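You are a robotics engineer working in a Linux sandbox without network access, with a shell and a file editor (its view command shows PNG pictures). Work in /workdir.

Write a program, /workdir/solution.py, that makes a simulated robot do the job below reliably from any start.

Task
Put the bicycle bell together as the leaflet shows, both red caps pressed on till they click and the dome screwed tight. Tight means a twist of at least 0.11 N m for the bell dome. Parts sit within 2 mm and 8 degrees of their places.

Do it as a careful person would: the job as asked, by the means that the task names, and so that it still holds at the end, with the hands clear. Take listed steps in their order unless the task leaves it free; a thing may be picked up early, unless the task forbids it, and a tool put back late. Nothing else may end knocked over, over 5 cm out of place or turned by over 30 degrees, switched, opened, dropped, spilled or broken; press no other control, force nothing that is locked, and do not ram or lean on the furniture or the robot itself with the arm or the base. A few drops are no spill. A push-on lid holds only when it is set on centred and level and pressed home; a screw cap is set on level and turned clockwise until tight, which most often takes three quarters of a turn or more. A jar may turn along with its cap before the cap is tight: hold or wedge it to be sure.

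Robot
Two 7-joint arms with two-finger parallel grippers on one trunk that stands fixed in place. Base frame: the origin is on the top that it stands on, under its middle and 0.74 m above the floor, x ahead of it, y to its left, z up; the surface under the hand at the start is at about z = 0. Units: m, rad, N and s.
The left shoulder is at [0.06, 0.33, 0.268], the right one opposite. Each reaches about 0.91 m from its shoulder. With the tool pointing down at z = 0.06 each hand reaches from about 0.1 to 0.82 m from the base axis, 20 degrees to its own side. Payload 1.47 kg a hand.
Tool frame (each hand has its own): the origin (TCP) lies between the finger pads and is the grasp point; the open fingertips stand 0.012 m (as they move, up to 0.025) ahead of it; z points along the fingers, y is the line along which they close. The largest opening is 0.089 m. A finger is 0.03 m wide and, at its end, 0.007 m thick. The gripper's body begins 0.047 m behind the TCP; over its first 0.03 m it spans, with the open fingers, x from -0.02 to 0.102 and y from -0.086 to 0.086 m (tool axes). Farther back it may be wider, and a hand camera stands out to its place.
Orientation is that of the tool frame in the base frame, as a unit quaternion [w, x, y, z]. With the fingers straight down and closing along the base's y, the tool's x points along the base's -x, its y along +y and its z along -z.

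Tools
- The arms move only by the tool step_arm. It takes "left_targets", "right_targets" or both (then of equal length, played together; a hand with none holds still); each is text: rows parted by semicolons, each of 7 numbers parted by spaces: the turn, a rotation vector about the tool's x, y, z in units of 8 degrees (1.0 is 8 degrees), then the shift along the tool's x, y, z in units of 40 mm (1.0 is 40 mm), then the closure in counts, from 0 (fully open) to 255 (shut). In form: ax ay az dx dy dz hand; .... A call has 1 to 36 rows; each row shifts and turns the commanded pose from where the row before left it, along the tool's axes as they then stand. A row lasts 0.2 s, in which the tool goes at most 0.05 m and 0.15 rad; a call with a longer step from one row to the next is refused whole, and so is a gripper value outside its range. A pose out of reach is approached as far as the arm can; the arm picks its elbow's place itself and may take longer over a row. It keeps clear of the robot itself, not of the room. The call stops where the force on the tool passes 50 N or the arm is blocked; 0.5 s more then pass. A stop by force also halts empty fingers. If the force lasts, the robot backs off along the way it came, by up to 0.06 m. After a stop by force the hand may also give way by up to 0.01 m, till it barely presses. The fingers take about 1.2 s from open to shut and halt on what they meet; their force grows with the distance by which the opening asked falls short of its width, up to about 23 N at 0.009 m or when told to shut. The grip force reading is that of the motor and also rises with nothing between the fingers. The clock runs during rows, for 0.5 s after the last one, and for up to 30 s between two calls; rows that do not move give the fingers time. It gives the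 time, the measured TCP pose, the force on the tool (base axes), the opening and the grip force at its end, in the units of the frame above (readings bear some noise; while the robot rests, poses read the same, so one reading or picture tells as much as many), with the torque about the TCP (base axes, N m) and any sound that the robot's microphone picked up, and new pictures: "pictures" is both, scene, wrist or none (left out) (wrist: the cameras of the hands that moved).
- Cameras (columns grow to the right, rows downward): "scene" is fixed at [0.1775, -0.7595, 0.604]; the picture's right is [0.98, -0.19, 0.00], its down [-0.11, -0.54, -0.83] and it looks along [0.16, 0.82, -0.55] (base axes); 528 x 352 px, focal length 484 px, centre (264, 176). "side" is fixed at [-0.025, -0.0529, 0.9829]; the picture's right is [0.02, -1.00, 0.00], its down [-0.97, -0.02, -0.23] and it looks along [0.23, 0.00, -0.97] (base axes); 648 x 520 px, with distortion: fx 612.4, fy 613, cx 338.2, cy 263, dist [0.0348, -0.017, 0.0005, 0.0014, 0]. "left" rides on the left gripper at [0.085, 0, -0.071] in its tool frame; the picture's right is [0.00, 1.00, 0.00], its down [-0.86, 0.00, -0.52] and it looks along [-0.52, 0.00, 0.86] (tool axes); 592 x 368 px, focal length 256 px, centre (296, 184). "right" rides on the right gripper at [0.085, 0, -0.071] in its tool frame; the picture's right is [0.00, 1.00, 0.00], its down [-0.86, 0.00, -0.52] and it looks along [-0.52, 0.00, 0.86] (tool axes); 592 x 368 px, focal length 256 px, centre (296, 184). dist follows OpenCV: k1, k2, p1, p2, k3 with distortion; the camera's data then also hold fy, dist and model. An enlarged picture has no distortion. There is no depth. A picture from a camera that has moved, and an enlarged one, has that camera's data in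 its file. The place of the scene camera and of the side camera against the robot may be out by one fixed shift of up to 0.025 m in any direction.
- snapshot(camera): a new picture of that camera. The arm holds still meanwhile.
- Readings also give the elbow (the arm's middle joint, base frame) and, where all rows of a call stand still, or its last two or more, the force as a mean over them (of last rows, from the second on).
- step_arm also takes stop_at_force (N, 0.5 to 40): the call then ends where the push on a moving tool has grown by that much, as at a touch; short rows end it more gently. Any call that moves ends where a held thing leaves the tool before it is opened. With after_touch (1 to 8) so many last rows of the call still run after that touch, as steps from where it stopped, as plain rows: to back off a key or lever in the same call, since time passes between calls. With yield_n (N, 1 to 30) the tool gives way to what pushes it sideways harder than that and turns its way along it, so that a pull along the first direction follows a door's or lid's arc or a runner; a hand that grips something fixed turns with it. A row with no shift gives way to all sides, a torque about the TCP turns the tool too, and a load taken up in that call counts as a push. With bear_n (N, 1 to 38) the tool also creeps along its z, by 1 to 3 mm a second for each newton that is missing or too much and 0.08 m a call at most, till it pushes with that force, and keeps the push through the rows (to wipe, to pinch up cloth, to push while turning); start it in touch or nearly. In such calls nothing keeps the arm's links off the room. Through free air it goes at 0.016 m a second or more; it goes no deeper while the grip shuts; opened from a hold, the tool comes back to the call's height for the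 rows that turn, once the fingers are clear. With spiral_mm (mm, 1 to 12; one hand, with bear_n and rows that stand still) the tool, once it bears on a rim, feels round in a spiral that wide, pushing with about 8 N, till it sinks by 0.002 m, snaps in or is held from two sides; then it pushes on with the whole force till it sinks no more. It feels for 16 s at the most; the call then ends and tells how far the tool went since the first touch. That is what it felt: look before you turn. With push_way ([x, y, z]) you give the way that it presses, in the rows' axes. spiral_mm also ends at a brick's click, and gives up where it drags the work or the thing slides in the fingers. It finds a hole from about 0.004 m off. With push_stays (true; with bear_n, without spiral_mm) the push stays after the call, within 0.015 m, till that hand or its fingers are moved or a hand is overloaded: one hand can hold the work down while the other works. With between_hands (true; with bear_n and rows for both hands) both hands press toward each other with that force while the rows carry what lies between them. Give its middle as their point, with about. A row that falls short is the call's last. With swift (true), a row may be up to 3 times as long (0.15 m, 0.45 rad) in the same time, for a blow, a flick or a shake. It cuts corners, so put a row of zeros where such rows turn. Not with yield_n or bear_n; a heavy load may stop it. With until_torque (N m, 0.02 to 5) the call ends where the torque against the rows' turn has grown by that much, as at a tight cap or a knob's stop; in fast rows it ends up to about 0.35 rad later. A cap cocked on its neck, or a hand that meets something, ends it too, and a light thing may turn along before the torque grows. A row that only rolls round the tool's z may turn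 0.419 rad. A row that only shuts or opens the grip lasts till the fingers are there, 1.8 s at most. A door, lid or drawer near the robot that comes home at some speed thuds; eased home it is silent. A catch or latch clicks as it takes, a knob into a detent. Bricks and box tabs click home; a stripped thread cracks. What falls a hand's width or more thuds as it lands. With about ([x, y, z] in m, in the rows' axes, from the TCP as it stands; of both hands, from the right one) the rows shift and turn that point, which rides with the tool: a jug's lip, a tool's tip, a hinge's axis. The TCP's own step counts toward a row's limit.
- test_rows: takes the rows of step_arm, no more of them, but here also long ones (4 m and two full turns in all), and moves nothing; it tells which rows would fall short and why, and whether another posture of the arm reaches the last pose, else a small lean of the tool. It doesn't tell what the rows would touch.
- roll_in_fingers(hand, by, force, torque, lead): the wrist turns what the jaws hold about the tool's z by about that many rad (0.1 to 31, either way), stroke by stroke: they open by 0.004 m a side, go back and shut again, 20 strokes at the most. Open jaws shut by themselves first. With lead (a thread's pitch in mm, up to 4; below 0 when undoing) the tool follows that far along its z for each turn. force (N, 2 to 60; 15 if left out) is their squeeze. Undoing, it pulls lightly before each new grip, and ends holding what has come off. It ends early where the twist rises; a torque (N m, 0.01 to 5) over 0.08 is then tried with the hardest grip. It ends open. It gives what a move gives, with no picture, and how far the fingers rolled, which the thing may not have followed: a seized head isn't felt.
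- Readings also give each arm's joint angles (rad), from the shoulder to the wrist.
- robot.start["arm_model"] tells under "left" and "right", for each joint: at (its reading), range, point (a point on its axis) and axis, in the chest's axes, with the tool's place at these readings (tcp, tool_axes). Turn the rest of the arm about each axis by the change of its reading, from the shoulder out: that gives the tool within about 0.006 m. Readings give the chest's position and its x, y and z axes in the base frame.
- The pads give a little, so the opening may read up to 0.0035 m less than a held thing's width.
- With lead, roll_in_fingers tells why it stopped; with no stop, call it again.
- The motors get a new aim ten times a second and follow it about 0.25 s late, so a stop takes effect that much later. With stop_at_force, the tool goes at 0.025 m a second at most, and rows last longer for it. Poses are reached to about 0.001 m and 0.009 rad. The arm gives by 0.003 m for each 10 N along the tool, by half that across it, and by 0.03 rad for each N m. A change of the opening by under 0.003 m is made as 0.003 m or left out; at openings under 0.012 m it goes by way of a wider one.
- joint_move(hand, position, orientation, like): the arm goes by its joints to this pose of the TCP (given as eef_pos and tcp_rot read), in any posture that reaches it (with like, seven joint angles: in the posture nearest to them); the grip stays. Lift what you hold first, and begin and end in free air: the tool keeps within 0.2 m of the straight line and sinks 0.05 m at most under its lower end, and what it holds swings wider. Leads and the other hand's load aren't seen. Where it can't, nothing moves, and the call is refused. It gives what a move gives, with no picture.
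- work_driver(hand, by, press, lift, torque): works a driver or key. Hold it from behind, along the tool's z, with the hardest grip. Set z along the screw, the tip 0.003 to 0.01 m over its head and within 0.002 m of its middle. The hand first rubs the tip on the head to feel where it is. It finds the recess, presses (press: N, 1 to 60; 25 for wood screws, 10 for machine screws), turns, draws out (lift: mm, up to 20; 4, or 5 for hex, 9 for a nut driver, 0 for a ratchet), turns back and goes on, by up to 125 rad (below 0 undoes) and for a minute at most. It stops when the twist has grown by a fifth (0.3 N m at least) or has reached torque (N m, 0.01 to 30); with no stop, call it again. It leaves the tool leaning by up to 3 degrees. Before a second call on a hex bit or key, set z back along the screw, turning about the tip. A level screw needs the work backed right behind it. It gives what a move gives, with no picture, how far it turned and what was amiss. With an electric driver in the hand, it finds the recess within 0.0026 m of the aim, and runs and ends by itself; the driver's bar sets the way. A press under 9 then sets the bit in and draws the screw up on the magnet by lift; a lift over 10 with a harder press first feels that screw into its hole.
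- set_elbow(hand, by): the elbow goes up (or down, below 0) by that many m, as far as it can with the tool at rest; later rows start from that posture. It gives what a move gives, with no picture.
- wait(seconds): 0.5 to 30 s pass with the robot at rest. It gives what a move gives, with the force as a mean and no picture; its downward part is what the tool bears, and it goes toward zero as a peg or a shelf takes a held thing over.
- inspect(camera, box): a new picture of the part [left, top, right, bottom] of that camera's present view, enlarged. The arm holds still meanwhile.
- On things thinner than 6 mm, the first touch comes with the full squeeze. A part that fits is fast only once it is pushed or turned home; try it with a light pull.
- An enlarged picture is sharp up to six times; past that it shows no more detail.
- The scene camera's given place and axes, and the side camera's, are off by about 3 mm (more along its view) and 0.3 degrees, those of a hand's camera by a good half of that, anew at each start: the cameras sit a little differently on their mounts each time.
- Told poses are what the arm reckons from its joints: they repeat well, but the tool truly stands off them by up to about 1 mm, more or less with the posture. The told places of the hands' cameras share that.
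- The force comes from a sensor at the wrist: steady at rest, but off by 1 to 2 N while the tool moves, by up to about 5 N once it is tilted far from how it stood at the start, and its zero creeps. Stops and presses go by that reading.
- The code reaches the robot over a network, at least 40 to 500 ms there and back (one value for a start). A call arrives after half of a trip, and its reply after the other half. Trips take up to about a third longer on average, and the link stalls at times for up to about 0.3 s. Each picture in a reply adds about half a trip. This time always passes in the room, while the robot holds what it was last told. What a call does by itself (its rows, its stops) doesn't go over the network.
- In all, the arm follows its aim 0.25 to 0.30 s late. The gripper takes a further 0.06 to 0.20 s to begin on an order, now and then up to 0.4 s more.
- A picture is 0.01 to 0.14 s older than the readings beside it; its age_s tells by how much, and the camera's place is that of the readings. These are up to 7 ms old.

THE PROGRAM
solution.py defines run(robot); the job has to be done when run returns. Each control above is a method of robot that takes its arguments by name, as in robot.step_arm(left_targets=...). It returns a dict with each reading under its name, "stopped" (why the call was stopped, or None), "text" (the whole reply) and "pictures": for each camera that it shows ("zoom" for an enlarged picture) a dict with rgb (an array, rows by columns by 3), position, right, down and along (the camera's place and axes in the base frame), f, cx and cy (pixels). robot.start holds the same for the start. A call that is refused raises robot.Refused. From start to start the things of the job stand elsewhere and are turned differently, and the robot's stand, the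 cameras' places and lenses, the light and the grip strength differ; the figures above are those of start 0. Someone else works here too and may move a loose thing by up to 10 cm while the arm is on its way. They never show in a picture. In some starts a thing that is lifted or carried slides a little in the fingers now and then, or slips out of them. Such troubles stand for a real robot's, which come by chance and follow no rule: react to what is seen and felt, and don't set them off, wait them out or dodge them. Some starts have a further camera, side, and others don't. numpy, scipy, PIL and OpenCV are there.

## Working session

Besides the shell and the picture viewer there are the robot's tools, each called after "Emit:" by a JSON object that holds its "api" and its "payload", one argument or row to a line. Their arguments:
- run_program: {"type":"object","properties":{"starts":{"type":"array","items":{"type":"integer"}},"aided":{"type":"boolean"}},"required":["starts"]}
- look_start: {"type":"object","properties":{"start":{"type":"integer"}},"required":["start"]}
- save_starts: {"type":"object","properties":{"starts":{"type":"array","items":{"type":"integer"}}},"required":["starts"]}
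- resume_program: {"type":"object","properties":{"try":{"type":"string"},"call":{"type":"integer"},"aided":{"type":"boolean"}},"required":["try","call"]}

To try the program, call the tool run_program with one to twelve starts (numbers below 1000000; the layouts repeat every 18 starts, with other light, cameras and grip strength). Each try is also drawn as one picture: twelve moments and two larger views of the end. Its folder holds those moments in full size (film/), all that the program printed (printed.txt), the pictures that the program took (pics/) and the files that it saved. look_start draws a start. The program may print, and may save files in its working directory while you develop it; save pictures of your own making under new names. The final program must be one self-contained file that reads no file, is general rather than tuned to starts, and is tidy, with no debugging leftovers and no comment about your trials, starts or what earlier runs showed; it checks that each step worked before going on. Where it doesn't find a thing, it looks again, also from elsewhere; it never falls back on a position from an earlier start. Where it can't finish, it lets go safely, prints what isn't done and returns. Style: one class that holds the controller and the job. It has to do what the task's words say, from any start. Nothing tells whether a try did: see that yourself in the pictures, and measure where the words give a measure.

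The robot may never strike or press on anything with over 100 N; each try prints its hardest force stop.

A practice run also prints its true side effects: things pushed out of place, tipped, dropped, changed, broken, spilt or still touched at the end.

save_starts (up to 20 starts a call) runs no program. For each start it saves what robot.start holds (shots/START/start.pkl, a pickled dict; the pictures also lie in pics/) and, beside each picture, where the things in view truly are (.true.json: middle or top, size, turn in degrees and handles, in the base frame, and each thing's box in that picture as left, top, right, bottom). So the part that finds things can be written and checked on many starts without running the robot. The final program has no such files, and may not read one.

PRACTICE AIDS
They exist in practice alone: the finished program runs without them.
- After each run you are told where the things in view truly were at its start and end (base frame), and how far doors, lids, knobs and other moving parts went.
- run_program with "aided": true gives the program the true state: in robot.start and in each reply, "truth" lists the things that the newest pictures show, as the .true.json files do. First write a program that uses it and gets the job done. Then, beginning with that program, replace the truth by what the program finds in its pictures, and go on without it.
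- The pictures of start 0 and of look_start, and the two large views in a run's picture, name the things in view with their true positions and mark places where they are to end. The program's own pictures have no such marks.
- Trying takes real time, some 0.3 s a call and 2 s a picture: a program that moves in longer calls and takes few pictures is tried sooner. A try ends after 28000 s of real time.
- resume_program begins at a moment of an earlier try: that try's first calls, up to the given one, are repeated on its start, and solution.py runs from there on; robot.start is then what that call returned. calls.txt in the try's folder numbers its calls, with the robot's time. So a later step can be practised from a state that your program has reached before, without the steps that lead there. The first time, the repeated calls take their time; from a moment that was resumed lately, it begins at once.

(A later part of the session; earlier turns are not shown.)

Emit:
{"api": "run_program", "payload": {
  "starts": [717,800,801,802,803,804,805,806,807,808,809,810]
}}

```text
start 717: the program ran to its end; ended at 952 s after 452 calls; force stops 0; side effects: none; picture: runs/043_start717/film.png
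truly, at the start (base frame, m): thumb lever middle [0.284, 0.18, 0.027], turned -84.0 degrees; white gear middle [0.222, 0.177, 0.025], turned -84.0 degrees; yellow striker rotor middle [0.175, 0.172, 0.029], turned -84.0 degrees; brass striker ring middle [0.287, -0.102, 0.024], turned -91.0 degrees; brass striker ring middle [0.286, -0.154, 0.024], turned -91.0 degrees; red peg cap middle [0.241, -0.101, 0.024], turned -91.0 degrees; red peg cap middle [0.24, -0.153, 0.024], turned -91.0 degrees; bell dome middle [0.39, -0.021, 0.015], turned 170.0 degrees; dome board middle [0.302, -0.129, 0.013], turned -91.0 degrees; bell leaflet middle [0.548, 0.017, 0.133], turned -92.0 degrees; rusty sprocket middle [0.293, -0.272, 0.026], turned -90.0 degrees; black sprocket middle [0.217, -0.236, 0.026], turned -90.0 degrees; gear board middle [0.234, 0.178, 0.014], turned -84.0 degrees; red knurled ring middle [0.293, -0.352, 0.026], turned -90.0 degrees; gold sprocket middle [0.217, -0.312, 0.026], turned -90.0 degrees; sprocket board middle [0.255, -0.312, 0.014], turned -90.0 degrees
truly, at the end (base frame, m): thumb lever middle [0.212, 0.036, 0.079], turned -90.0 degrees; white gear middle [0.235, 0.026, 0.077], turned -144.0 degrees; yellow striker rotor middle [0.235, 0.04, 0.084], turned -91.0 degrees; brass striker ring middle [0.235, 0.056, 0.087], turned -87.0 degrees; brass striker ring middle [0.235, 0.026, 0.087], turned -115.0 degrees; red peg cap middle [0.235, 0.056, 0.093], turned -114.0 degrees; red peg cap middle [0.235, 0.025, 0.093], turned -114.0 degrees; bell dome middle [0.235, 0.04, 0.094], turned -108.0 degrees
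Hitch: the rotor has slipped out of the fingers.
The bell is put together.

start 800: the program ran to its end; ended at 677 s after 416 calls; force stops 0; side effects: none; picture: runs/043_start800/film.png
truly, at the start (base frame, m): thumb lever middle [0.272, 0.08, 0.027], turned -105.0 degrees; white gear middle [0.214, 0.098, 0.025], turned -105.0 degrees; yellow striker rotor middle [0.167, 0.111, 0.029], turned -105.0 degrees; brass striker ring middle [0.255, -0.161, 0.024], turned -67.0 degrees; brass striker ring middle [0.276, -0.209, 0.024], turned -67.0 degrees; red peg cap middle [0.213, -0.179, 0.024], turned -67.0 degrees; red peg cap middle [0.233, -0.227, 0.024], turned -67.0 degrees; bell dome middle [0.066, -0.088, 0.015], turned -78.0 degrees; bell leaflet middle [0.545, 0.011, 0.133], turned -79.0 degrees; gear board middle [0.225, 0.095, 0.014], turned -105.0 degrees; dome board middle [0.28, -0.179, 0.013], turned -67.0 degrees; rusty sprocket middle [0.293, -0.372, 0.026], turned -90.0 degrees; black sprocket middle [0.217, -0.336, 0.026], turned -90.0 degrees; gold sprocket middle [0.217, -0.412, 0.026], turned -90.0 degrees; red knurled ring middle [0.293, -0.452, 0.026], turned -90.0 degrees; sprocket board middle [0.255, -0.412, 0.014], turned -90.0 degrees
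truly, at the end (base frame, m): thumb lever middle [0.212, -0.064, 0.079], turned -91.0 degrees; white gear middle [0.235, -0.074, 0.077], turned -146.0 degrees; yellow striker rotor middle [0.235, -0.06, 0.084], turned -92.0 degrees; brass striker ring middle [0.236, -0.044, 0.087], turned 1.0 degrees; brass striker ring middle [0.234, -0.076, 0.087], turned -96.0 degrees; red peg cap middle [0.236, -0.044, 0.093], turned -73.0 degrees; red peg cap middle [0.234, -0.075, 0.093], turned -173.0 degrees; bell dome middle [0.235, -0.06, 0.094], turned -171.0 degrees
The bell is put together.

start 801: the program ran to its end; ended at 631 s after 398 calls; force stops 0; side effects: none; picture: runs/043_start801/film.png
truly, at the start (base frame, m): thumb lever middle [0.267, 0.194, 0.027], turned -108.0 degrees; white gear middle [0.21, 0.214, 0.025], turned -108.0 degrees; yellow striker rotor middle [0.164, 0.229, 0.029], turned -108.0 degrees; brass striker ring middle [0.224, -0.082, 0.024], turned -86.0 degrees; brass striker ring middle [0.228, -0.134, 0.024], turned -86.0 degrees; red peg cap middle [0.179, -0.085, 0.024], turned -86.0 degrees; red peg cap middle [0.182, -0.137, 0.024], turned -86.0 degrees; bell dome middle [0.308, 0.013, 0.015], turned -158.0 degrees; bell leaflet middle [0.51, 0.048, 0.133], turned -79.0 degrees; dome board middle [0.242, -0.106, 0.013], turned -86.0 degrees; rusty sprocket middle [0.293, -0.272, 0.026], turned -90.0 degrees; black sprocket middle [0.217, -0.236, 0.026], turned -90.0 degrees; sprocket board middle [0.255, -0.312, 0.014], turned -90.0 degrees; gold sprocket middle [0.217, -0.312, 0.026], turned -90.0 degrees; red knurled ring middle [0.293, -0.352, 0.026], turned -90.0 degrees; gear board middle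 [0.221, 0.211, 0.014], turned -108.0 degrees
truly, at the end (base frame, m): thumb lever middle [0.212, 0.036, 0.079], turned -90.0 degrees; white gear middle [0.235, 0.026, 0.077], turned -162.0 degrees; yellow striker rotor middle [0.235, 0.04, 0.084], turned 90.0 degrees; brass striker ring middle [0.235, 0.056, 0.087], turned -90.0 degrees; brass striker ring middle [0.235, 0.024, 0.087], turned -110.0 degrees; red peg cap middle [0.235, 0.056, 0.093], turned -108.0 degrees; red peg cap middle [0.235, 0.025, 0.093], turned -111.0 degrees; bell dome middle [0.235, 0.04, 0.094], turned -127.0 degrees
The bell is put together.

start 802: the program ran to its end; ended at 777 s after 410 calls; force stops 0; side effects: none; picture: runs/043_start802/film.png
truly, at the start (base frame, m): thumb lever middle [0.25, 0.61, 0.027], turned -78.0 degrees; white gear middle [0.189, 0.599, 0.025], turned -78.0 degrees; yellow striker rotor middle [0.142, 0.59, 0.029], turned -78.0 degrees; brass striker ring middle [0.28, 0.309, 0.024], turned -84.0 degrees; brass striker ring middle [0.286, 0.258, 0.024], turned -84.0 degrees; red peg cap middle [0.234, 0.305, 0.024], turned -84.0 degrees; red peg cap middle [0.24, 0.253, 0.024], turned -84.0 degrees; bell dome middle [0.358, 0.358, 0.021], turned -138.0 degrees; cassette leaflet middle [0.504, -0.12, 0.133], turned -90.0 degrees; red knurled ring middle [0.293, 0.048, 0.026], turned -90.0 degrees; rusty sprocket middle [0.293, 0.128, 0.026], turned -90.0 degrees; new silver sprocket middle [0.217, 0.012, 0.026], turned -90.0 degrees; gold sprocket middle [0.217, 0.088, 0.026], turned -90.0 degrees; sprocket board middle [0.255, 0.088, 0.014], turned -90.0 degrees; gear board middle [0.201, 0.602, 0.014], turned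 -78.0 degrees; black sprocket middle [0.217, 0.164, 0.026], turned -90.0 degrees
truly, at the end (base frame, m): thumb lever middle [0.212, 0.436, 0.079], turned -90.0 degrees; white gear middle [0.235, 0.426, 0.077], turned -177.0 degrees; yellow striker rotor middle [0.235, 0.44, 0.084], turned -89.0 degrees; brass striker ring middle [0.235, 0.455, 0.087], turned 20.0 degrees; brass striker ring middle [0.234, 0.425, 0.087], turned 12.0 degrees; red peg cap middle [0.234, 0.456, 0.093], turned -109.0 degrees; red peg cap middle [0.235, 0.425, 0.093], turned 34.0 degrees; bell dome middle [0.235, 0.44, 0.094], turned 158.0 degrees
The bell is put together.

start 803: the program ran to its end; ended at 1275 s after 594 calls; force stops 0; side effects: none; picture: runs/043_start803/film.png
truly, at the start (base frame, m): thumb lever middle [0.287, 0.141, 0.027], turned -74.0 degrees; white gear middle [0.227, 0.125, 0.025], turned -74.0 degrees; yellow striker rotor middle [0.181, 0.112, 0.029], turned -74.0 degrees; brass striker ring middle [0.159, -0.148, 0.024], turned -113.0 degrees; brass striker ring middle [0.139, -0.196, 0.024], turned -113.0 degrees; red peg cap middle [0.117, -0.13, 0.024], turned -113.0 degrees; red peg cap middle [0.097, -0.178, 0.024], turned -113.0 degrees; bell dome middle [0.32, -0.125, 0.015], turned -123.0 degrees; bell leaflet middle [0.546, -0.053, 0.133], turned -83.0 degrees; gear board middle [0.239, 0.129, 0.014], turned -74.0 degrees; rusty sprocket middle [0.293, -0.372, 0.026], turned -90.0 degrees; black sprocket middle [0.217, -0.336, 0.026], turned -90.0 degrees; red knurled ring middle [0.293, -0.452, 0.026], turned -90.0 degrees; gold sprocket middle [0.217, -0.412, 0.026], turned -90.0 degrees; sprocket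 board middle [0.255, -0.412, 0.014], turned -90.0 degrees; dome board middle [0.164, -0.178, 0.013], turned -113.0 degrees
truly, at the end (base frame, m): thumb lever middle [0.212, -0.064, 0.079], turned -90.0 degrees; white gear middle [0.235, -0.074, 0.077], turned 161.0 degrees; yellow striker rotor middle [0.235, -0.06, 0.084], turned -90.0 degrees; brass striker ring middle [0.234, -0.044, 0.087], turned -139.0 degrees; brass striker ring middle [0.235, -0.076, 0.087], turned -93.0 degrees; red peg cap middle [0.235, -0.044, 0.093], turned -160.0 degrees; red peg cap middle [0.235, -0.075, 0.093], turned -82.0 degrees; bell dome middle [0.235, -0.06, 0.094], turned -97.0 degrees
Hitch: the lever has slipped out of the fingers.
Hitch: the fingers cannot get round the lever.
Hitch: the fingers cannot get round the lever.
Hitch: the fingers cannot get round the lever.
Hitch: the gear is no longer where it was.
The bell is put together.

start 804: the program ran to its end; ended at 669 s after 392 calls; force stops 0; side effects: none; picture: runs/043_start804/film.png
truly, at the start (base frame, m): thumb lever middle [0.329, 0.104, 0.027], turned -89.0 degrees; white gear middle [0.267, 0.105, 0.025], turned -89.0 degrees; yellow striker rotor middle [0.219, 0.104, 0.029], turned -89.0 degrees; brass striker ring middle [0.151, -0.173, 0.024], turned -87.0 degrees; brass striker ring middle [0.154, -0.225, 0.024], turned -87.0 degrees; red peg cap middle [0.105, -0.175, 0.024], turned -87.0 degrees; red peg cap middle [0.108, -0.227, 0.024], turned -87.0 degrees; bell dome middle [0.32, -0.177, 0.015], turned -96.0 degrees; bell leaflet middle [0.542, -0.099, 0.133], turned -90.0 degrees; rusty sprocket middle [0.293, -0.372, 0.026], turned -90.0 degrees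; red knurled ring middle [0.293, -0.452, 0.026], turned -90.0 degrees; gear board middle [0.279, 0.105, 0.014], turned -89.0 degrees; cassette leaflet middle [0.504, -0.62, 0.133], turned -90.0 degrees; sprocket board middle [0.255, -0.412, 0.014], turned -90.0 degrees; black sprocket middle [0.217, -0.336, 0.026], turned -90.0 degrees; gold sprocket middle [0.217, -0.412, 0.026], turned -90.0 degrees
truly, at the end (base frame, m): thumb lever middle [0.212, -0.064, 0.079], turned -88.0 degrees; white gear middle [0.235, -0.074, 0.077], turned -145.0 degrees; yellow striker rotor middle [0.235, -0.06, 0.084], turned -91.0 degrees; brass striker ring middle [0.235, -0.044, 0.087], turned 85.0 degrees; brass striker ring middle [0.235, -0.074, 0.087], turned -54.0 degrees; red peg cap middle [0.235, -0.044, 0.093], turned 107.0 degrees; red peg cap middle [0.235, -0.075, 0.093], turned -65.0 degrees; bell dome middle [0.235, -0.06, 0.094], turned -112.0 degrees
The bell is put together.

start 805: the program ran to its end; ended at 758 s after 402 calls; force stops 0; side effects: none; picture: runs/043_start805/film.png
truly, at the start (base frame, m): thumb lever middle [0.292, 0.657, 0.027], turned -71.0 degrees; white gear middle [0.233, 0.639, 0.025], turned -71.0 degrees; yellow striker rotor middle [0.188, 0.624, 0.029], turned -71.0 degrees; brass striker ring middle [0.27, 0.359, 0.024], turned -84.0 degrees; brass striker ring middle [0.275, 0.308, 0.024], turned -84.0 degrees; red peg cap middle [0.224, 0.354, 0.024], turned -84.0 degrees; red peg cap middle [0.23, 0.303, 0.024], turned -84.0 degrees; bell dome middle [0.13, 0.456, 0.015], turned -179.0 degrees; cassette leaflet middle [0.504, -0.07, 0.133], turned -90.0 degrees; red knurled ring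 middle [0.293, 0.098, 0.026], turned -90.0 degrees; rusty sprocket middle [0.293, 0.178, 0.026], turned -90.0 degrees; new silver sprocket middle [0.217, 0.062, 0.026], turned -90.0 degrees; gold sprocket middle [0.217, 0.138, 0.026], turned -90.0 degrees; sprocket board middle [0.255, 0.138, 0.014], turned -90.0 degrees; black sprocket middle [0.217, 0.214, 0.026], turned -90.0 degrees; gear board middle [0.245, 0.643, 0.014], turned -71.0 degrees
truly, at the end (base frame, m): thumb lever middle [0.212, 0.486, 0.079], turned -88.0 degrees; white gear middle [0.235, 0.476, 0.077], turned -179.0 degrees; yellow striker rotor middle [0.235, 0.49, 0.084], turned -89.0 degrees; brass striker ring middle [0.234, 0.506, 0.087], turned -16.0 degrees; brass striker ring middle [0.235, 0.476, 0.087], turned -177.0 degrees; red peg cap middle [0.234, 0.506, 0.093], turned 62.0 degrees; red peg cap middle [0.235, 0.475, 0.093], turned -110.0 degrees; bell dome middle [0.235, 0.49, 0.094], turned -53.0 degrees
The bell is put together.

start 806: the program ran to its end; ended at 1371 s after 689 calls; force stops 0; side effects: none; picture: runs/043_start806/film.png
truly, at the start (base frame, m): thumb lever middle [0.238, 0.603, 0.027], turned -121.0 degrees; white gear middle [0.186, 0.636, 0.025], turned -121.0 degrees; yellow striker rotor middle [0.145, 0.66, 0.029], turned -121.0 degrees; brass striker ring middle [0.267, 0.331, 0.024], turned -75.0 degrees; brass striker ring middle [0.281, 0.281, 0.024], turned -75.0 degrees; red peg cap middle [0.223, 0.319, 0.024], turned -75.0 degrees; red peg cap middle [0.236, 0.269, 0.024], turned -75.0 degrees; bell dome middle [0.144, 0.46, 0.015], turned 98.0 degrees; cassette leaflet middle [0.504, -0.12, 0.133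], turned -90.0 degrees; red knurled ring middle [0.293, 0.048, 0.026], turned -90.0 degrees; rusty sprocket middle [0.293, 0.128, 0.026], turned -90.0 degrees; sprocket board middle [0.255, 0.088, 0.014], turned -90.0 degrees; gold sprocket middle [0.217, 0.088, 0.026], turned -90.0 degrees; gear board middle [0.196, 0.63, 0.014], turned -121.0 degrees; new silver sprocket middle [0.217, 0.012, 0.026], turned -90.0 degrees; black sprocket middle [0.217, 0.164, 0.026], turned -90.0 degrees
truly, at the end (base frame, m): thumb lever middle [0.212, 0.436, 0.079], turned -90.0 degrees; white gear middle [0.235, 0.426, 0.077], turned -162.0 degrees; yellow striker rotor middle [0.235, 0.44, 0.084], turned -89.0 degrees; brass striker ring middle [0.236, 0.455, 0.087], turned 20.0 degrees; brass striker ring middle [0.235, 0.424, 0.087], turned 91.0 degrees; red peg cap middle [0.235, 0.456, 0.093], turned 144.0 degrees; red peg cap middle [0.235, 0.425, 0.093], turned 96.0 degrees; bell dome middle [0.235, 0.44, 0.094], turned -46.0 degrees
Hitch: the ring has slipped out of the fingers.
Hitch: the fingers cannot get round the ring.
Hitch: the fingers cannot get round the dome.
Hitch: the dome does not get tight.
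The bell is put together.

start 807: the program ran to its end; ended at 636 s after 407 calls; force stops 0; side effects: none; picture: runs/043_start807/film.png
truly, at the start (base frame, m): thumb lever middle [0.284, 0.18, 0.027], turned -84.0 degrees; white gear middle [0.222, 0.177, 0.025], turned -84.0 degrees; yellow striker rotor middle [0.175, 0.172, 0.029], turned -84.0 degrees; brass striker ring middle [0.287, -0.102, 0.024], turned -91.0 degrees; brass striker ring middle [0.286, -0.154, 0.024], turned -91.0 degrees; red peg cap middle [0.241, -0.101, 0.024], turned -91.0 degrees; red peg cap middle [0.24, -0.153, 0.024], turned -91.0 degrees; bell dome middle [0.39, -0.021, 0.015], turned 170.0 degrees; bell leaflet middle [0.548, 0.017, 0.133], turned -92.0 degrees; dome board middle [0.302, -0.129, 0.013], turned -91.0 degrees; rusty sprocket middle [0.293, -0.272, 0.026], turned -90.0 degrees; black sprocket middle [0.217, -0.236, 0.026], turned -90.0 degrees; gear board middle [0.234, 0.178, 0.014], turned -84.0 degrees; red knurled ring middle [0.293, -0.352, 0.026], turned -90.0 degrees; gold sprocket middle [0.217, -0.312, 0.026], turned -90.0 degrees; sprocket board middle [0.255, -0.312, 0.014], turned -90.0 degrees
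truly, at the end (base frame, m): thumb lever middle [0.213, 0.036, 0.079], turned -88.0 degrees; white gear middle [0.235, 0.026, 0.077], turned -145.0 degrees; yellow striker rotor middle [0.235, 0.04, 0.084], turned 90.0 degrees; brass striker ring middle [0.234, 0.056, 0.087], turned -90.0 degrees; brass striker ring middle [0.235, 0.025, 0.087], turned -117.0 degrees; red peg cap middle [0.235, 0.056, 0.093], turned -111.0 degrees; red peg cap middle [0.235, 0.025, 0.093], turned -112.0 degrees; bell dome middle [0.235, 0.04, 0.094], turned -111.0 degrees
The bell is put together.

start 808: the program ran to its end; ended at 711 s after 415 calls; force stops 0; side effects: none; picture: runs/043_start808/film.png
truly, at the start (base frame, m): thumb lever middle [0.327, 0.109, 0.027], turned -95.0 degrees; white gear middle [0.266, 0.116, 0.025], turned -95.0 degrees; yellow striker rotor middle [0.218, 0.12, 0.029], turned -95.0 degrees; brass striker ring middle [0.176, -0.172, 0.024], turned -104.0 degrees; brass striker ring middle [0.163, -0.222, 0.024], turned -104.0 degrees; red peg cap middle [0.131, -0.16, 0.024], turned -104.0 degrees; red peg cap middle [0.119, -0.211, 0.024], turned -104.0 degrees; bell dome middle [0.329, 0.002, 0.015], turned -153.0 degrees; bell leaflet middle [0.53, -0.029, 0.133], turned -93.0 degrees; gear board middle [0.278, 0.115, 0.014], turned -95.0 degrees; rusty sprocket middle [0.293, -0.372, 0.026], turned -90.0 degrees; black sprocket middle [0.217, -0.336, 0.026], turned -90.0 degrees; red knurled ring middle [0.293, -0.452, 0.026], turned -90.0 degrees; gold sprocket middle [0.217, -0.412, 0.026], turned -90.0 degrees; sprocket board middle [0.255, -0.412, 0.014], turned -90.0 degrees; dome board middle [0.185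, -0.201, 0.013], turned -104.0 degrees
truly, at the end (base frame, m): thumb lever middle [0.212, -0.064, 0.079], turned -90.0 degrees; white gear middle [0.235, -0.074, 0.077], turned -145.0 degrees; yellow striker rotor middle [0.235, -0.06, 0.084], turned -90.0 degrees; brass striker ring middle [0.235, -0.044, 0.087], turned -127.0 degrees; brass striker ring middle [0.235, -0.075, 0.087], turned -53.0 degrees; red peg cap middle [0.235, -0.044, 0.093], turned 89.0 degrees; red peg cap middle [0.235, -0.075, 0.093], turned -81.0 degrees; bell dome middle [0.235, -0.06, 0.094], turned 166.0 degrees
The bell is put together.

start 809: the program ran to its end; ended at 666 s after 416 calls; force stops 0; side effects: none; picture: runs/043_start809/film.png
truly, at the start (base frame, m): thumb lever middle [0.331, 0.186, 0.027], turned -97.0 degrees; white gear middle [0.27, 0.196, 0.025], turned -97.0 degrees; yellow striker rotor middle [0.222, 0.202, 0.029], turned -97.0 degrees; brass striker ring middle [0.271, -0.088, 0.024], turned -96.0 degrees; brass striker ring middle [0.266, -0.14, 0.024], turned -96.0 degrees; red peg cap middle [0.225, -0.083, 0.024], turned -96.0 degrees; red peg cap middle [0.22, -0.135, 0.024], turned -96.0 degrees; bell dome middle [0.103, 0.024, 0.015], turned 59.0 degrees; bell leaflet middle [0.523, -0.025, 0.133], turned -88.0 degrees; dome board middle [0.284, -0.116, 0.013], turned -96.0 degrees; gear board middle [0.282, 0.194, 0.014], turned -97.0 degrees; rusty sprocket middle [0.293, -0.272, 0.026], turned -90.0 degrees; black sprocket middle [0.217, -0.236, 0.026], turned -90.0 degrees; red knurled ring middle [0.293, -0.352, 0.026], turned -90.0 degrees; gold sprocket middle [0.217, -0.312, 0.026], turned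 -90.0 degrees; sprocket board middle [0.255, -0.312, 0.014], turned -90.0 degrees
truly, at the end (base frame, m): thumb lever middle [0.212, 0.036, 0.079], turned -89.0 degrees; white gear middle [0.235, 0.026, 0.077], turned -145.0 degrees; yellow striker rotor middle [0.235, 0.04, 0.084], turned -90.0 degrees; brass striker ring middle [0.235, 0.056, 0.087], turned -50.0 degrees; brass striker ring middle [0.235, 0.026, 0.087], turned -20.0 degrees; red peg cap middle [0.235, 0.056, 0.093], turned -50.0 degrees; red peg cap middle [0.235, 0.025, 0.093], turned -45.0 degrees; bell dome middle [0.235, 0.04, 0.094], turned -148.0 degrees
The bell is put together.

start 810: the program ran to its end; ended at 889 s after 436 calls; force stops 0; side effects: none; picture: runs/043_start810/film.png
truly, at the start (base frame, m): thumb lever middle [0.3, 0.122, 0.027], turned -97.0 degrees; white gear middle [0.239, 0.132, 0.025], turned -97.0 degrees; yellow striker rotor middle [0.192, 0.138, 0.029], turned -97.0 degrees; brass striker ring middle [0.195, -0.231, 0.024], turned -95.0 degrees; red peg cap middle [0.149, -0.227, 0.024], turned -95.0 degrees; bell dome middle [0.102, -0.016, 0.015], turned 172.0 degrees; cassette leaflet middle [0.504, -0.62, 0.133], turned -90.0 degrees; gear board middle [0.251, 0.13, 0.014], turned -97.0 degrees; bell leaflet middle [0.499, -0.132, 0.133], turned -88.0 degrees; red scrap tray middle [0.24, -0.795, 0.013], turned -90.0 degrees; new silver sprocket middle [0.217, -0.488, 0.026], turned -90.0 degrees; red knurled ring middle [0.293, -0.452, 0.026], turned -90.0 degrees; gold sprocket middle [0.217, -0.412, 0.026], turned -90.0 degrees; sprocket board middle [0.255, -0.412, 0.014], turned -90.0 degrees; rusty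 sprocket middle [0.293, -0.372, 0.026], turned -90.0 degrees; black sprocket middle [0.217, -0.336, 0.026], turned -90.0 degrees
truly, at the end (base frame, m): thumb lever middle [0.213, -0.064, 0.079], turned -88.0 degrees; white gear middle [0.235, -0.074, 0.077], turned -146.0 degrees; yellow striker rotor middle [0.235, -0.06, 0.084], turned -90.0 degrees; brass striker ring middle [0.235, -0.044, 0.087], turned 2.0 degrees; brass striker ring middle [0.236, -0.075, 0.087], turned -19.0 degrees; red peg cap middle [0.235, -0.044, 0.093], turned 73.0 degrees; red peg cap middle [0.235, -0.075, 0.093], turned -48.0 degrees; bell dome middle [0.235, -0.06, 0.094], turned 54.0 degrees
The bell is put together.
```

View /workdir/runs/043_start806/film.png

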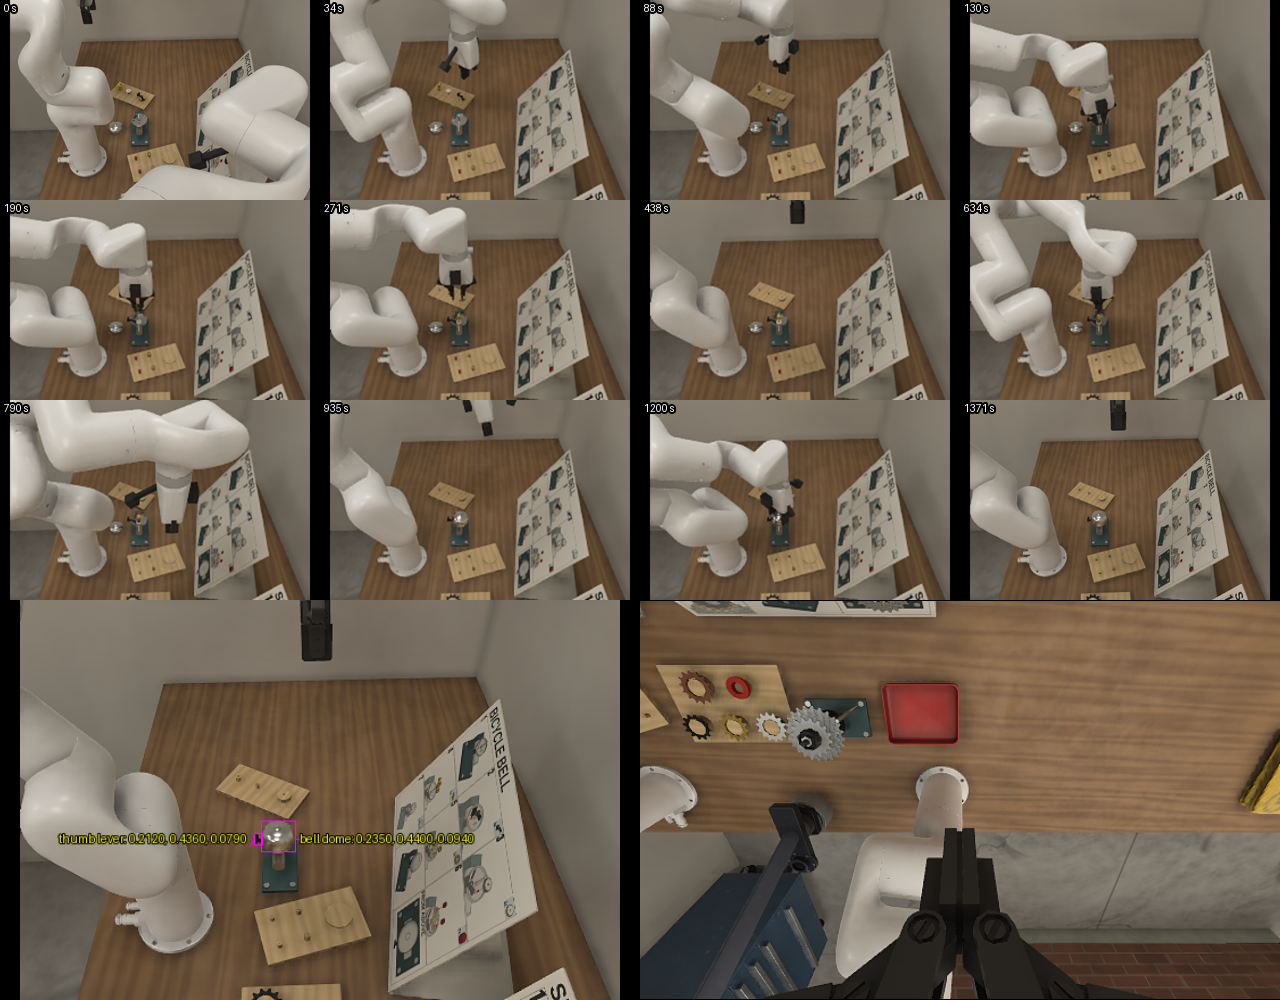

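```bash
cd /workdir; cmp solution.py dev/clean_v4.py && echo same; ls runs/043_start806 | head; cat runs/043_start806/printed.txt; tail -70 runs/043_start806/calls.txt | cut -c1-170
```

```text
same
calls.txt
film
film.png
pics
printed.txt
solution.py
Hitch: the ring has slipped out of the fingers.
Hitch: the fingers cannot get round the ring.
Hitch: the fingers cannot get round the dome.
Hitch: the dome does not get tight.
The bell is put together.
620 1217.1 s step_arm
621 1219.1 s step_arm
622 1223.0 s step_arm
623 1224.2 s step_arm
624 1227.3 s step_arm
625 1229.3 s step_arm
626 1233.5 s step_arm
627 1234.6 s step_arm
628 1237.6 s step_arm
629 1239.4 s step_arm
630 1243.3 s step_arm
631 1244.4 s step_arm
632 1247.4 s step_arm
633 1249.2 s step_arm
634 1253.5 s step_arm
635 1254.8 s step_arm
636 1257.8 s step_arm
637 1259.8 s step_arm
638 1264.1 s step_arm
639 1265.4 s step_arm
640 1268.4 s step_arm
641 1270.4 s step_arm
642 1274.3 s step_arm
643 1275.9 s step_arm
644 1279.0 s step_arm
645 1280.8 s step_arm
646 1284.3 s step_arm
647 1285.5 s step_arm
648 1288.6 s step_arm
649 1290.6 s step_arm
650 1294.8 s step_arm
651 1296.1 s step_arm
652 1299.2 s step_arm
653 1301.0 s step_arm
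654 1304.4 s step_arm
655 1305.5 s step_arm
656 1308.5 s step_arm
657 1310.3 s step_arm
658 1314.2 s step_arm
659 1315.5 s step_arm
660 1318.6 s step_arm
661 1320.5 s step_arm
662 1324.4 s step_arm
663 1325.7 s step_arm
664 1328.8 s step_arm
665 1330.5 s step_arm
666 1334.4 s step_arm
667 1335.7 s step_arm
668 1338.7 s step_arm
669 1340.5 s step_arm
670 1344.0 s step_arm
671 1345.2 s step_arm
672 1348.3 s step_arm
673 1350.2 s step_arm
674 1351.7 s step_arm
675 1353.0 s step_arm
676 1354.2 s step_arm
677 1355.5 s step_arm
678 1356.8 s step_arm
679 1358.0 s step_arm
680 1359.3 s step_arm
681 1360.6 s step_arm
682 1361.8 s step_arm
683 1363.1 s step_arm
684 1364.1 s step_arm
685 1365.4 s step_arm
686 1367.5 s step_arm
687 1367.6 s inspect
688 1368.8 s step_arm
689 1371.0 s joint_move
```

```bash
cd /workdir; cat dev/dbg.py; cat dev/tr.sh; cat dev/rec.py | head -40
```

```text
# ======================= development only
import re, pickle, os, sys, traceback, time
np.set_printoptions(precision=2, suppress=True, linewidth=200)
LOG = []; DEPTH = [0]; BOT = [None]; _out = open('trace.txt', 'w')
def P(*a): print(*a, file=_out, flush=True)
def vec(T): return np.r_[T[:3, 3], turn_of(T)]
def _name(shape):
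    return next((k for k, v in KINDS.items() if v.shape is shape), 'fingers' if shape is None else 'other')
def _wrapfit(f, multi):
    def g(views, shape, *a, **k):
        DEPTH[0] += 1
        try: r = f(views, shape, *a, **k)
        finally: DEPTH[0] -= 1
        if DEPTH[0] == 0:
            vs = views if multi else [views]
            guess = a[0] if f.__name__ == 'fit' else a[0][0]
            P(f'   {f.__name__} {_name(shape)} v{[v["id"] for v in vs]} at', r[0][:3, 3], 'yaw %.1f tilt %.1f q %.2f' % (yaw_of(r[0]), tilt_of(r[0]), r[1]), 'd', vec(inverse(guess) @ r[0]))
            for v in vs:
                LOG[v['id']]['fits'].append((_name(shape), r[0], r[1], np.float32(trace(v, v.get('shape', shape), r[0])[1]), [(_name(s), T) for s, T in v['screens']]))
        return r
    return g
fit = _wrapfit(fit, True); sight = _wrapfit(sight, False); cross_sight = _wrapfit(cross_sight, True)
class Dbg(BellAssembly):
    def look(self, at=None, size=None):
        v = super().look(at, size); v['id'] = len(LOG)
        LOG.append({**{k: v[k] for k in ('rgb', 'f', 'centre', 'camera', 'tool')}, 'w': self.width(), 'hand': self.hand, 'mount': self.mount[self.hand], 'fits': [], 'name': sys._getframe(1).f_code.co_name})
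        return v
    def _say(self, what, goal, ok):
        h = self.hand; s = self.state
        t = s['text']; snd = ' '.join(l for l in t.split('\n') if not any(l.startswith(p) for p in ('time_s', 'left_', 'right_', 'chest', 'head')) and l.strip())
        P(f"{s['time_s']:.0f} {what} {h[0]}", goal[:3, 3].round(1), '%.0f' % yaw_of(goal), 'err', (inverse(goal) @ self.tool())[:3, 3].round(1), 'F', (self.force() @ goal[:3, :3]).round(1), 'Tz %.2f w %.1f' % (s[h + '_torque'][2], self.width()),
          *([np.degrees(s[h + '_joint angles']).round().astype(int)] if what == 'swing' or not ok else []), '' if ok else 'FAIL', re.sub(r'(left|right) joints allow.*?\]|stops so far: \d+, the hardest at \d+ N$', '', snd.strip()).replace('the force on the tool changed by as much as was asked', 'touch').replace("; the commanded pose now lies on the row's line, as far along as the tool got", '')[:500])
    def move(self, *goals, **k):
        if getattr(self, 'pending', None) is not None and self.held and self.held.plan.direct and not getattr(self, 'watch', None) and k.get('pace') == 20:
            self.pending -= 1
            if self.pending < 0:
                self.pending = None; self.drops -= 1; self.force_drag = RNG.random() < FORCE_DRAG; path = self.path(goals, 20); path = path[1:1 + int(RNG.integers(1, len(path)))]
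                self.move(*path, pace=21)
                if RNG.random() < BACK and self.wrist() == 0:
                    g = hand_pose((RNG.uniform(-15, 30), SIDE[self.hand] * RNG.uniform(95, 150), 70), SIDE[self.hand] * 20)
                    if self.swing(g) and self.in_reach(g): self.move(g, pace=21)
                name, self.held, self.last_seen = self.held.name, None, self.tool()[:3, 3]
                self.move(width=self.width() + 8); P('DROPPED', name, self.tool()[:3, 3].round()); raise Hitch('test drop')
        if getattr(self, 'watch', None) and not goals and 'width' in k:
            n, w = self.watch; T = self.tool() @ w; P('RELEASE', n, T[:3, 3].round(), 'lean', round(180 - tilt_of(self.tool())), 'tilt', round(tilt_of(T)), 'fall', round(lowest(T, SKINS[n])))
        g = goals[-1] if goals else self.aim[self.hand]
        ok = super().move(*goals, **k); self._say('spiral' if 'spiral_mm' in k else 'move', g, ok); return ok
    def joint_move(self, *route):
        t = self.state['time_s']; WHY[0] = 'own'; ok = super().joint_move(*route); goal = arm_chain(self.arms[self.hand], route[-1])[0]
        if t != self.state['time_s']: self._say('swing', goal, ok)
        if not ok: P('   refused', self.hand, goal[:3, 3].round(), round(yaw_of(goal)), route[-1].round(), len(route), WHY[0])
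        return ok
    def call(self, control, **a):
        r = super().call(control, **a)
        if 'heard' in r['text'] and control not in ('step_arm', 'joint_move'): P('   HEARD in', control, [l for l in r['text'].splitlines() if 'heard' in l])
        return r
    def in_reach(self, *goals):
        ok = super().in_reach(*goals)
        if not ok: P('   no reach', self.hand, self.wrist(), goals[-1][:3, 3].round(), round(yaw_of(goals[-1])))
        return ok
    def plans(self, name, *a):
        t = time.process_time(); r = super().plans(name, *a)
        if self.held: return r
        P('   plans', len(r), '%.1fs' % (time.process_time() - t), [(round(float(p.cost), 1), p.hand[0], p.wrist, p.turn, round(tilt_of(p.grip)) - 180) for p in sorted(r, key=lambda p: p.cost)[:3]]); return r
    def approach(self, name, where, seat):
        import copy
        LOG[-1]['state'] = copy.deepcopy({'args': (name, where, seat), **{k: getattr(self, k) for k in ('known', 'table', 'paper', 'bare', 'pins', 'boards', 'fitted', 'hand', 'setbacks')}})
        for k in ('pins', 'boards'): LOG[-1]['state'][k] = [tuple(p) for p in LOG[-1]['state'][k]]
        return super().approach(name, where, seat)
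    def relays(self, name, where):
        t = time.process_time(); r = super().relays(name, where)
        P('   relays', len(r), '%.1fs' % (time.process_time() - t), [(round(float(p.cost), 1), p.hand[0], p.wrist, p.width, 'lean', round(180 - tilt_of(where @ p.grip))) for p in sorted(r, key=lambda p: p.cost)[:2]]); return r
    def letdowns_at(self, place):
        if sys._getframe(1).f_code.co_name == 'approach' and getattr(self, 'force_drag', 0):
            self.force_drag = 0; return 2
        return super().letdowns_at(place)
    def seated(self, name, seat):
        r = super().seated(name, seat); P('SEATED', name, float(r)); return r
    def measure_turn(self, name, view):
        super().measure_turn(name, view)
        P('TURN', sys._getframe(1).f_code.co_name, name, round(self.turns[name], 1))
    def drag(self, take):
        P('DRAG', take[:3, 3].round()); return super().drag(take)
    def examine(self, name, place):
        DEPTH[0] += 1; n = len(LOG)
        try: r = super().examine(name, place)
        finally: DEPTH[0] -= 1
        P('   EXAMINE', name, place.round(), f'v{n}-{len(LOG) - 1}', *(['none'] if r is None else [r[:3, 3], 'yaw %.0f tilt %.0f low %.1f' % (yaw_of(r), tilt_of(r), lowest(r, SKINS[name]))]))
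        if r is not None:
            for d in LOG[n:]:
                v = {**d, 'screens': [], 'soft': cv2.GaussianBlur(np.sqrt(np.float32(d['rgb']) + 4), (0, 0), 1)}
                d['fits'].append((name, r, 0, np.float32(trace(v, KINDS[name].shape, r)[1]), []))
        return r
    def set_down(self):
        n, w, p = self.held
        P('== SETDOWN', n, 'w', p.width); self.watch = (n, w)
        try: return super().set_down()
        finally: self.watch = None
    def persist(self, times, step, *a):
        if step.__name__ != 'fit_part': return super().persist(times, step, *a)
        self.drops = DROP.get(a[0], 0) * (not any(n == a[0] for n, _ in self.fitted))
        if not self.drops: return super().persist(times, step, *a)
        ok = super().persist(8 + 4 * self.drops, step, *a)
        if a[0] == LAST and ok: raise DeadEnd('test over')
        return ok
    def pick(self, name, *a):
        self.pending = int(RNG.random() < NEAR) if self.drops > 0 else None
        P('== pick', name); return super().pick(name, *a)
    def place(self, name, *a):
        P('== place', name, vec(self.held.where)); return super().place(name, *a)
WHY = ['']
class Proxy:
    def __init__(self, r): self._r = r
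    def __getattr__(self, k): return getattr(self._r, k)
    def joint_move(self, **k):
        try: return self._r.joint_move(**k)
        except self._r.Refused as e:
            WHY[0] = str(e)[:150]; raise
DROP = {'lever': 1, 'ring': 1, 'cap': 1, 'dome': 1}; LAST = ''; NEAR = 0.2; FORCE_DRAG = 0.0; BACK = 0.0
def run(robot):
    global RNG
    RNG = np.random.default_rng(int(np.asarray(robot.start['pictures']['left']['rgb']).sum()))
    try:
        Dbg(Proxy(robot)).run()
    except Exception:
        P(traceback.format_exc()); print(traceback.format_exc().splitlines()[-1])
    pickle.dump(LOG, open('log.pkl', 'wb'))
_print = print
def print(*a, **k):
    if 'file' in k or not str(a[0]).startswith('Hitch'): _print(*a, **k)
    else: P('HITCH', a[0][7:-1])
#!/bin/bash
# tr.sh RUN START PATTERN NTH COUNT
f=/workdir/runs/$1_start$2/trace.txt
n=$(grep -n -- "$3" $f | sed -n "$4p" | cut -d: -f1); tail -n +$n $f | grep -v -E "^   sight" | sed -E 's/ *hardest press of base, trunk or arm so far: [0-9]+ N//; s/stops so far: [0-9]+(, the hardest at [0-9]+ N)?//; s/ +/ /g; s/\[ /[/g; s/Tz \S+ //' | grep -v -E "${6:-zzzz}" | cut -c1-200 | head -$5
import sys,glob,re
for f in sorted(glob.glob(f'/workdir/runs/{int(sys.argv[1]):03d}_start*/trace.txt')):
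    if len(sys.argv)>2 and f.split('start')[-1].split('/')[0] not in sys.argv[2:]: continue
    out=[]; miss=0
    for l in open(f).read().split('\n'):
        N=lambda s:','.join(str(round(float(x))) for x in s.split())
        if l.startswith('DROPPED'): out.append('\n  DROP '+l.split()[1]+' @'+N(l[l.index('[')+1:l.index(']')]))
        elif l.startswith('   EXAMINE'):
            if l.endswith('none'): out.append('?')
            else:
                m=re.search(r' (v\d+)-\d+ \[(.*?)\] yaw \S+ tilt (\S+) low (\S+)',l); out.append(f'<{m.group(1)} {N(m.group(2))} t{m.group(3)} l{float(m.group(4)):.0f}>')
        elif l.startswith('DRAG'): out.append('drag')
        elif l.startswith('RELEASE'): out.append('rel('+'/'.join(l.split()[-5::2])+')')
        elif l.startswith('HITCH') and 'test' not in l: out.append('H:'+re.sub(r'the |lever |gear |rotor |ring |cap |dome ','',l[6:]+' ').strip().replace(' ','_')[:22])
        elif l.startswith('SEATED') and float(l.split()[-1])>.55: out.append('OK'+l.split()[1][0])
        elif 'Error' in l: out.append(l[:150])
    s=' '.join(out); s=re.sub(r'(\? ){2,}',lambda m:f'?x{len(m.group(0))//2} ',s+' ')
    s=re.sub(r'((?:<[^>]*> )?H:\S+ )((?:(?:<[^>]*> )?H:(?:no_hand|is_no)\S+ |\? |\?x\d+ ){3,})',lambda m:m.group(1)+f'...x{m.group(2).count("H:")} ',s)
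    print(f.split('/')[-2][4:],s)
```

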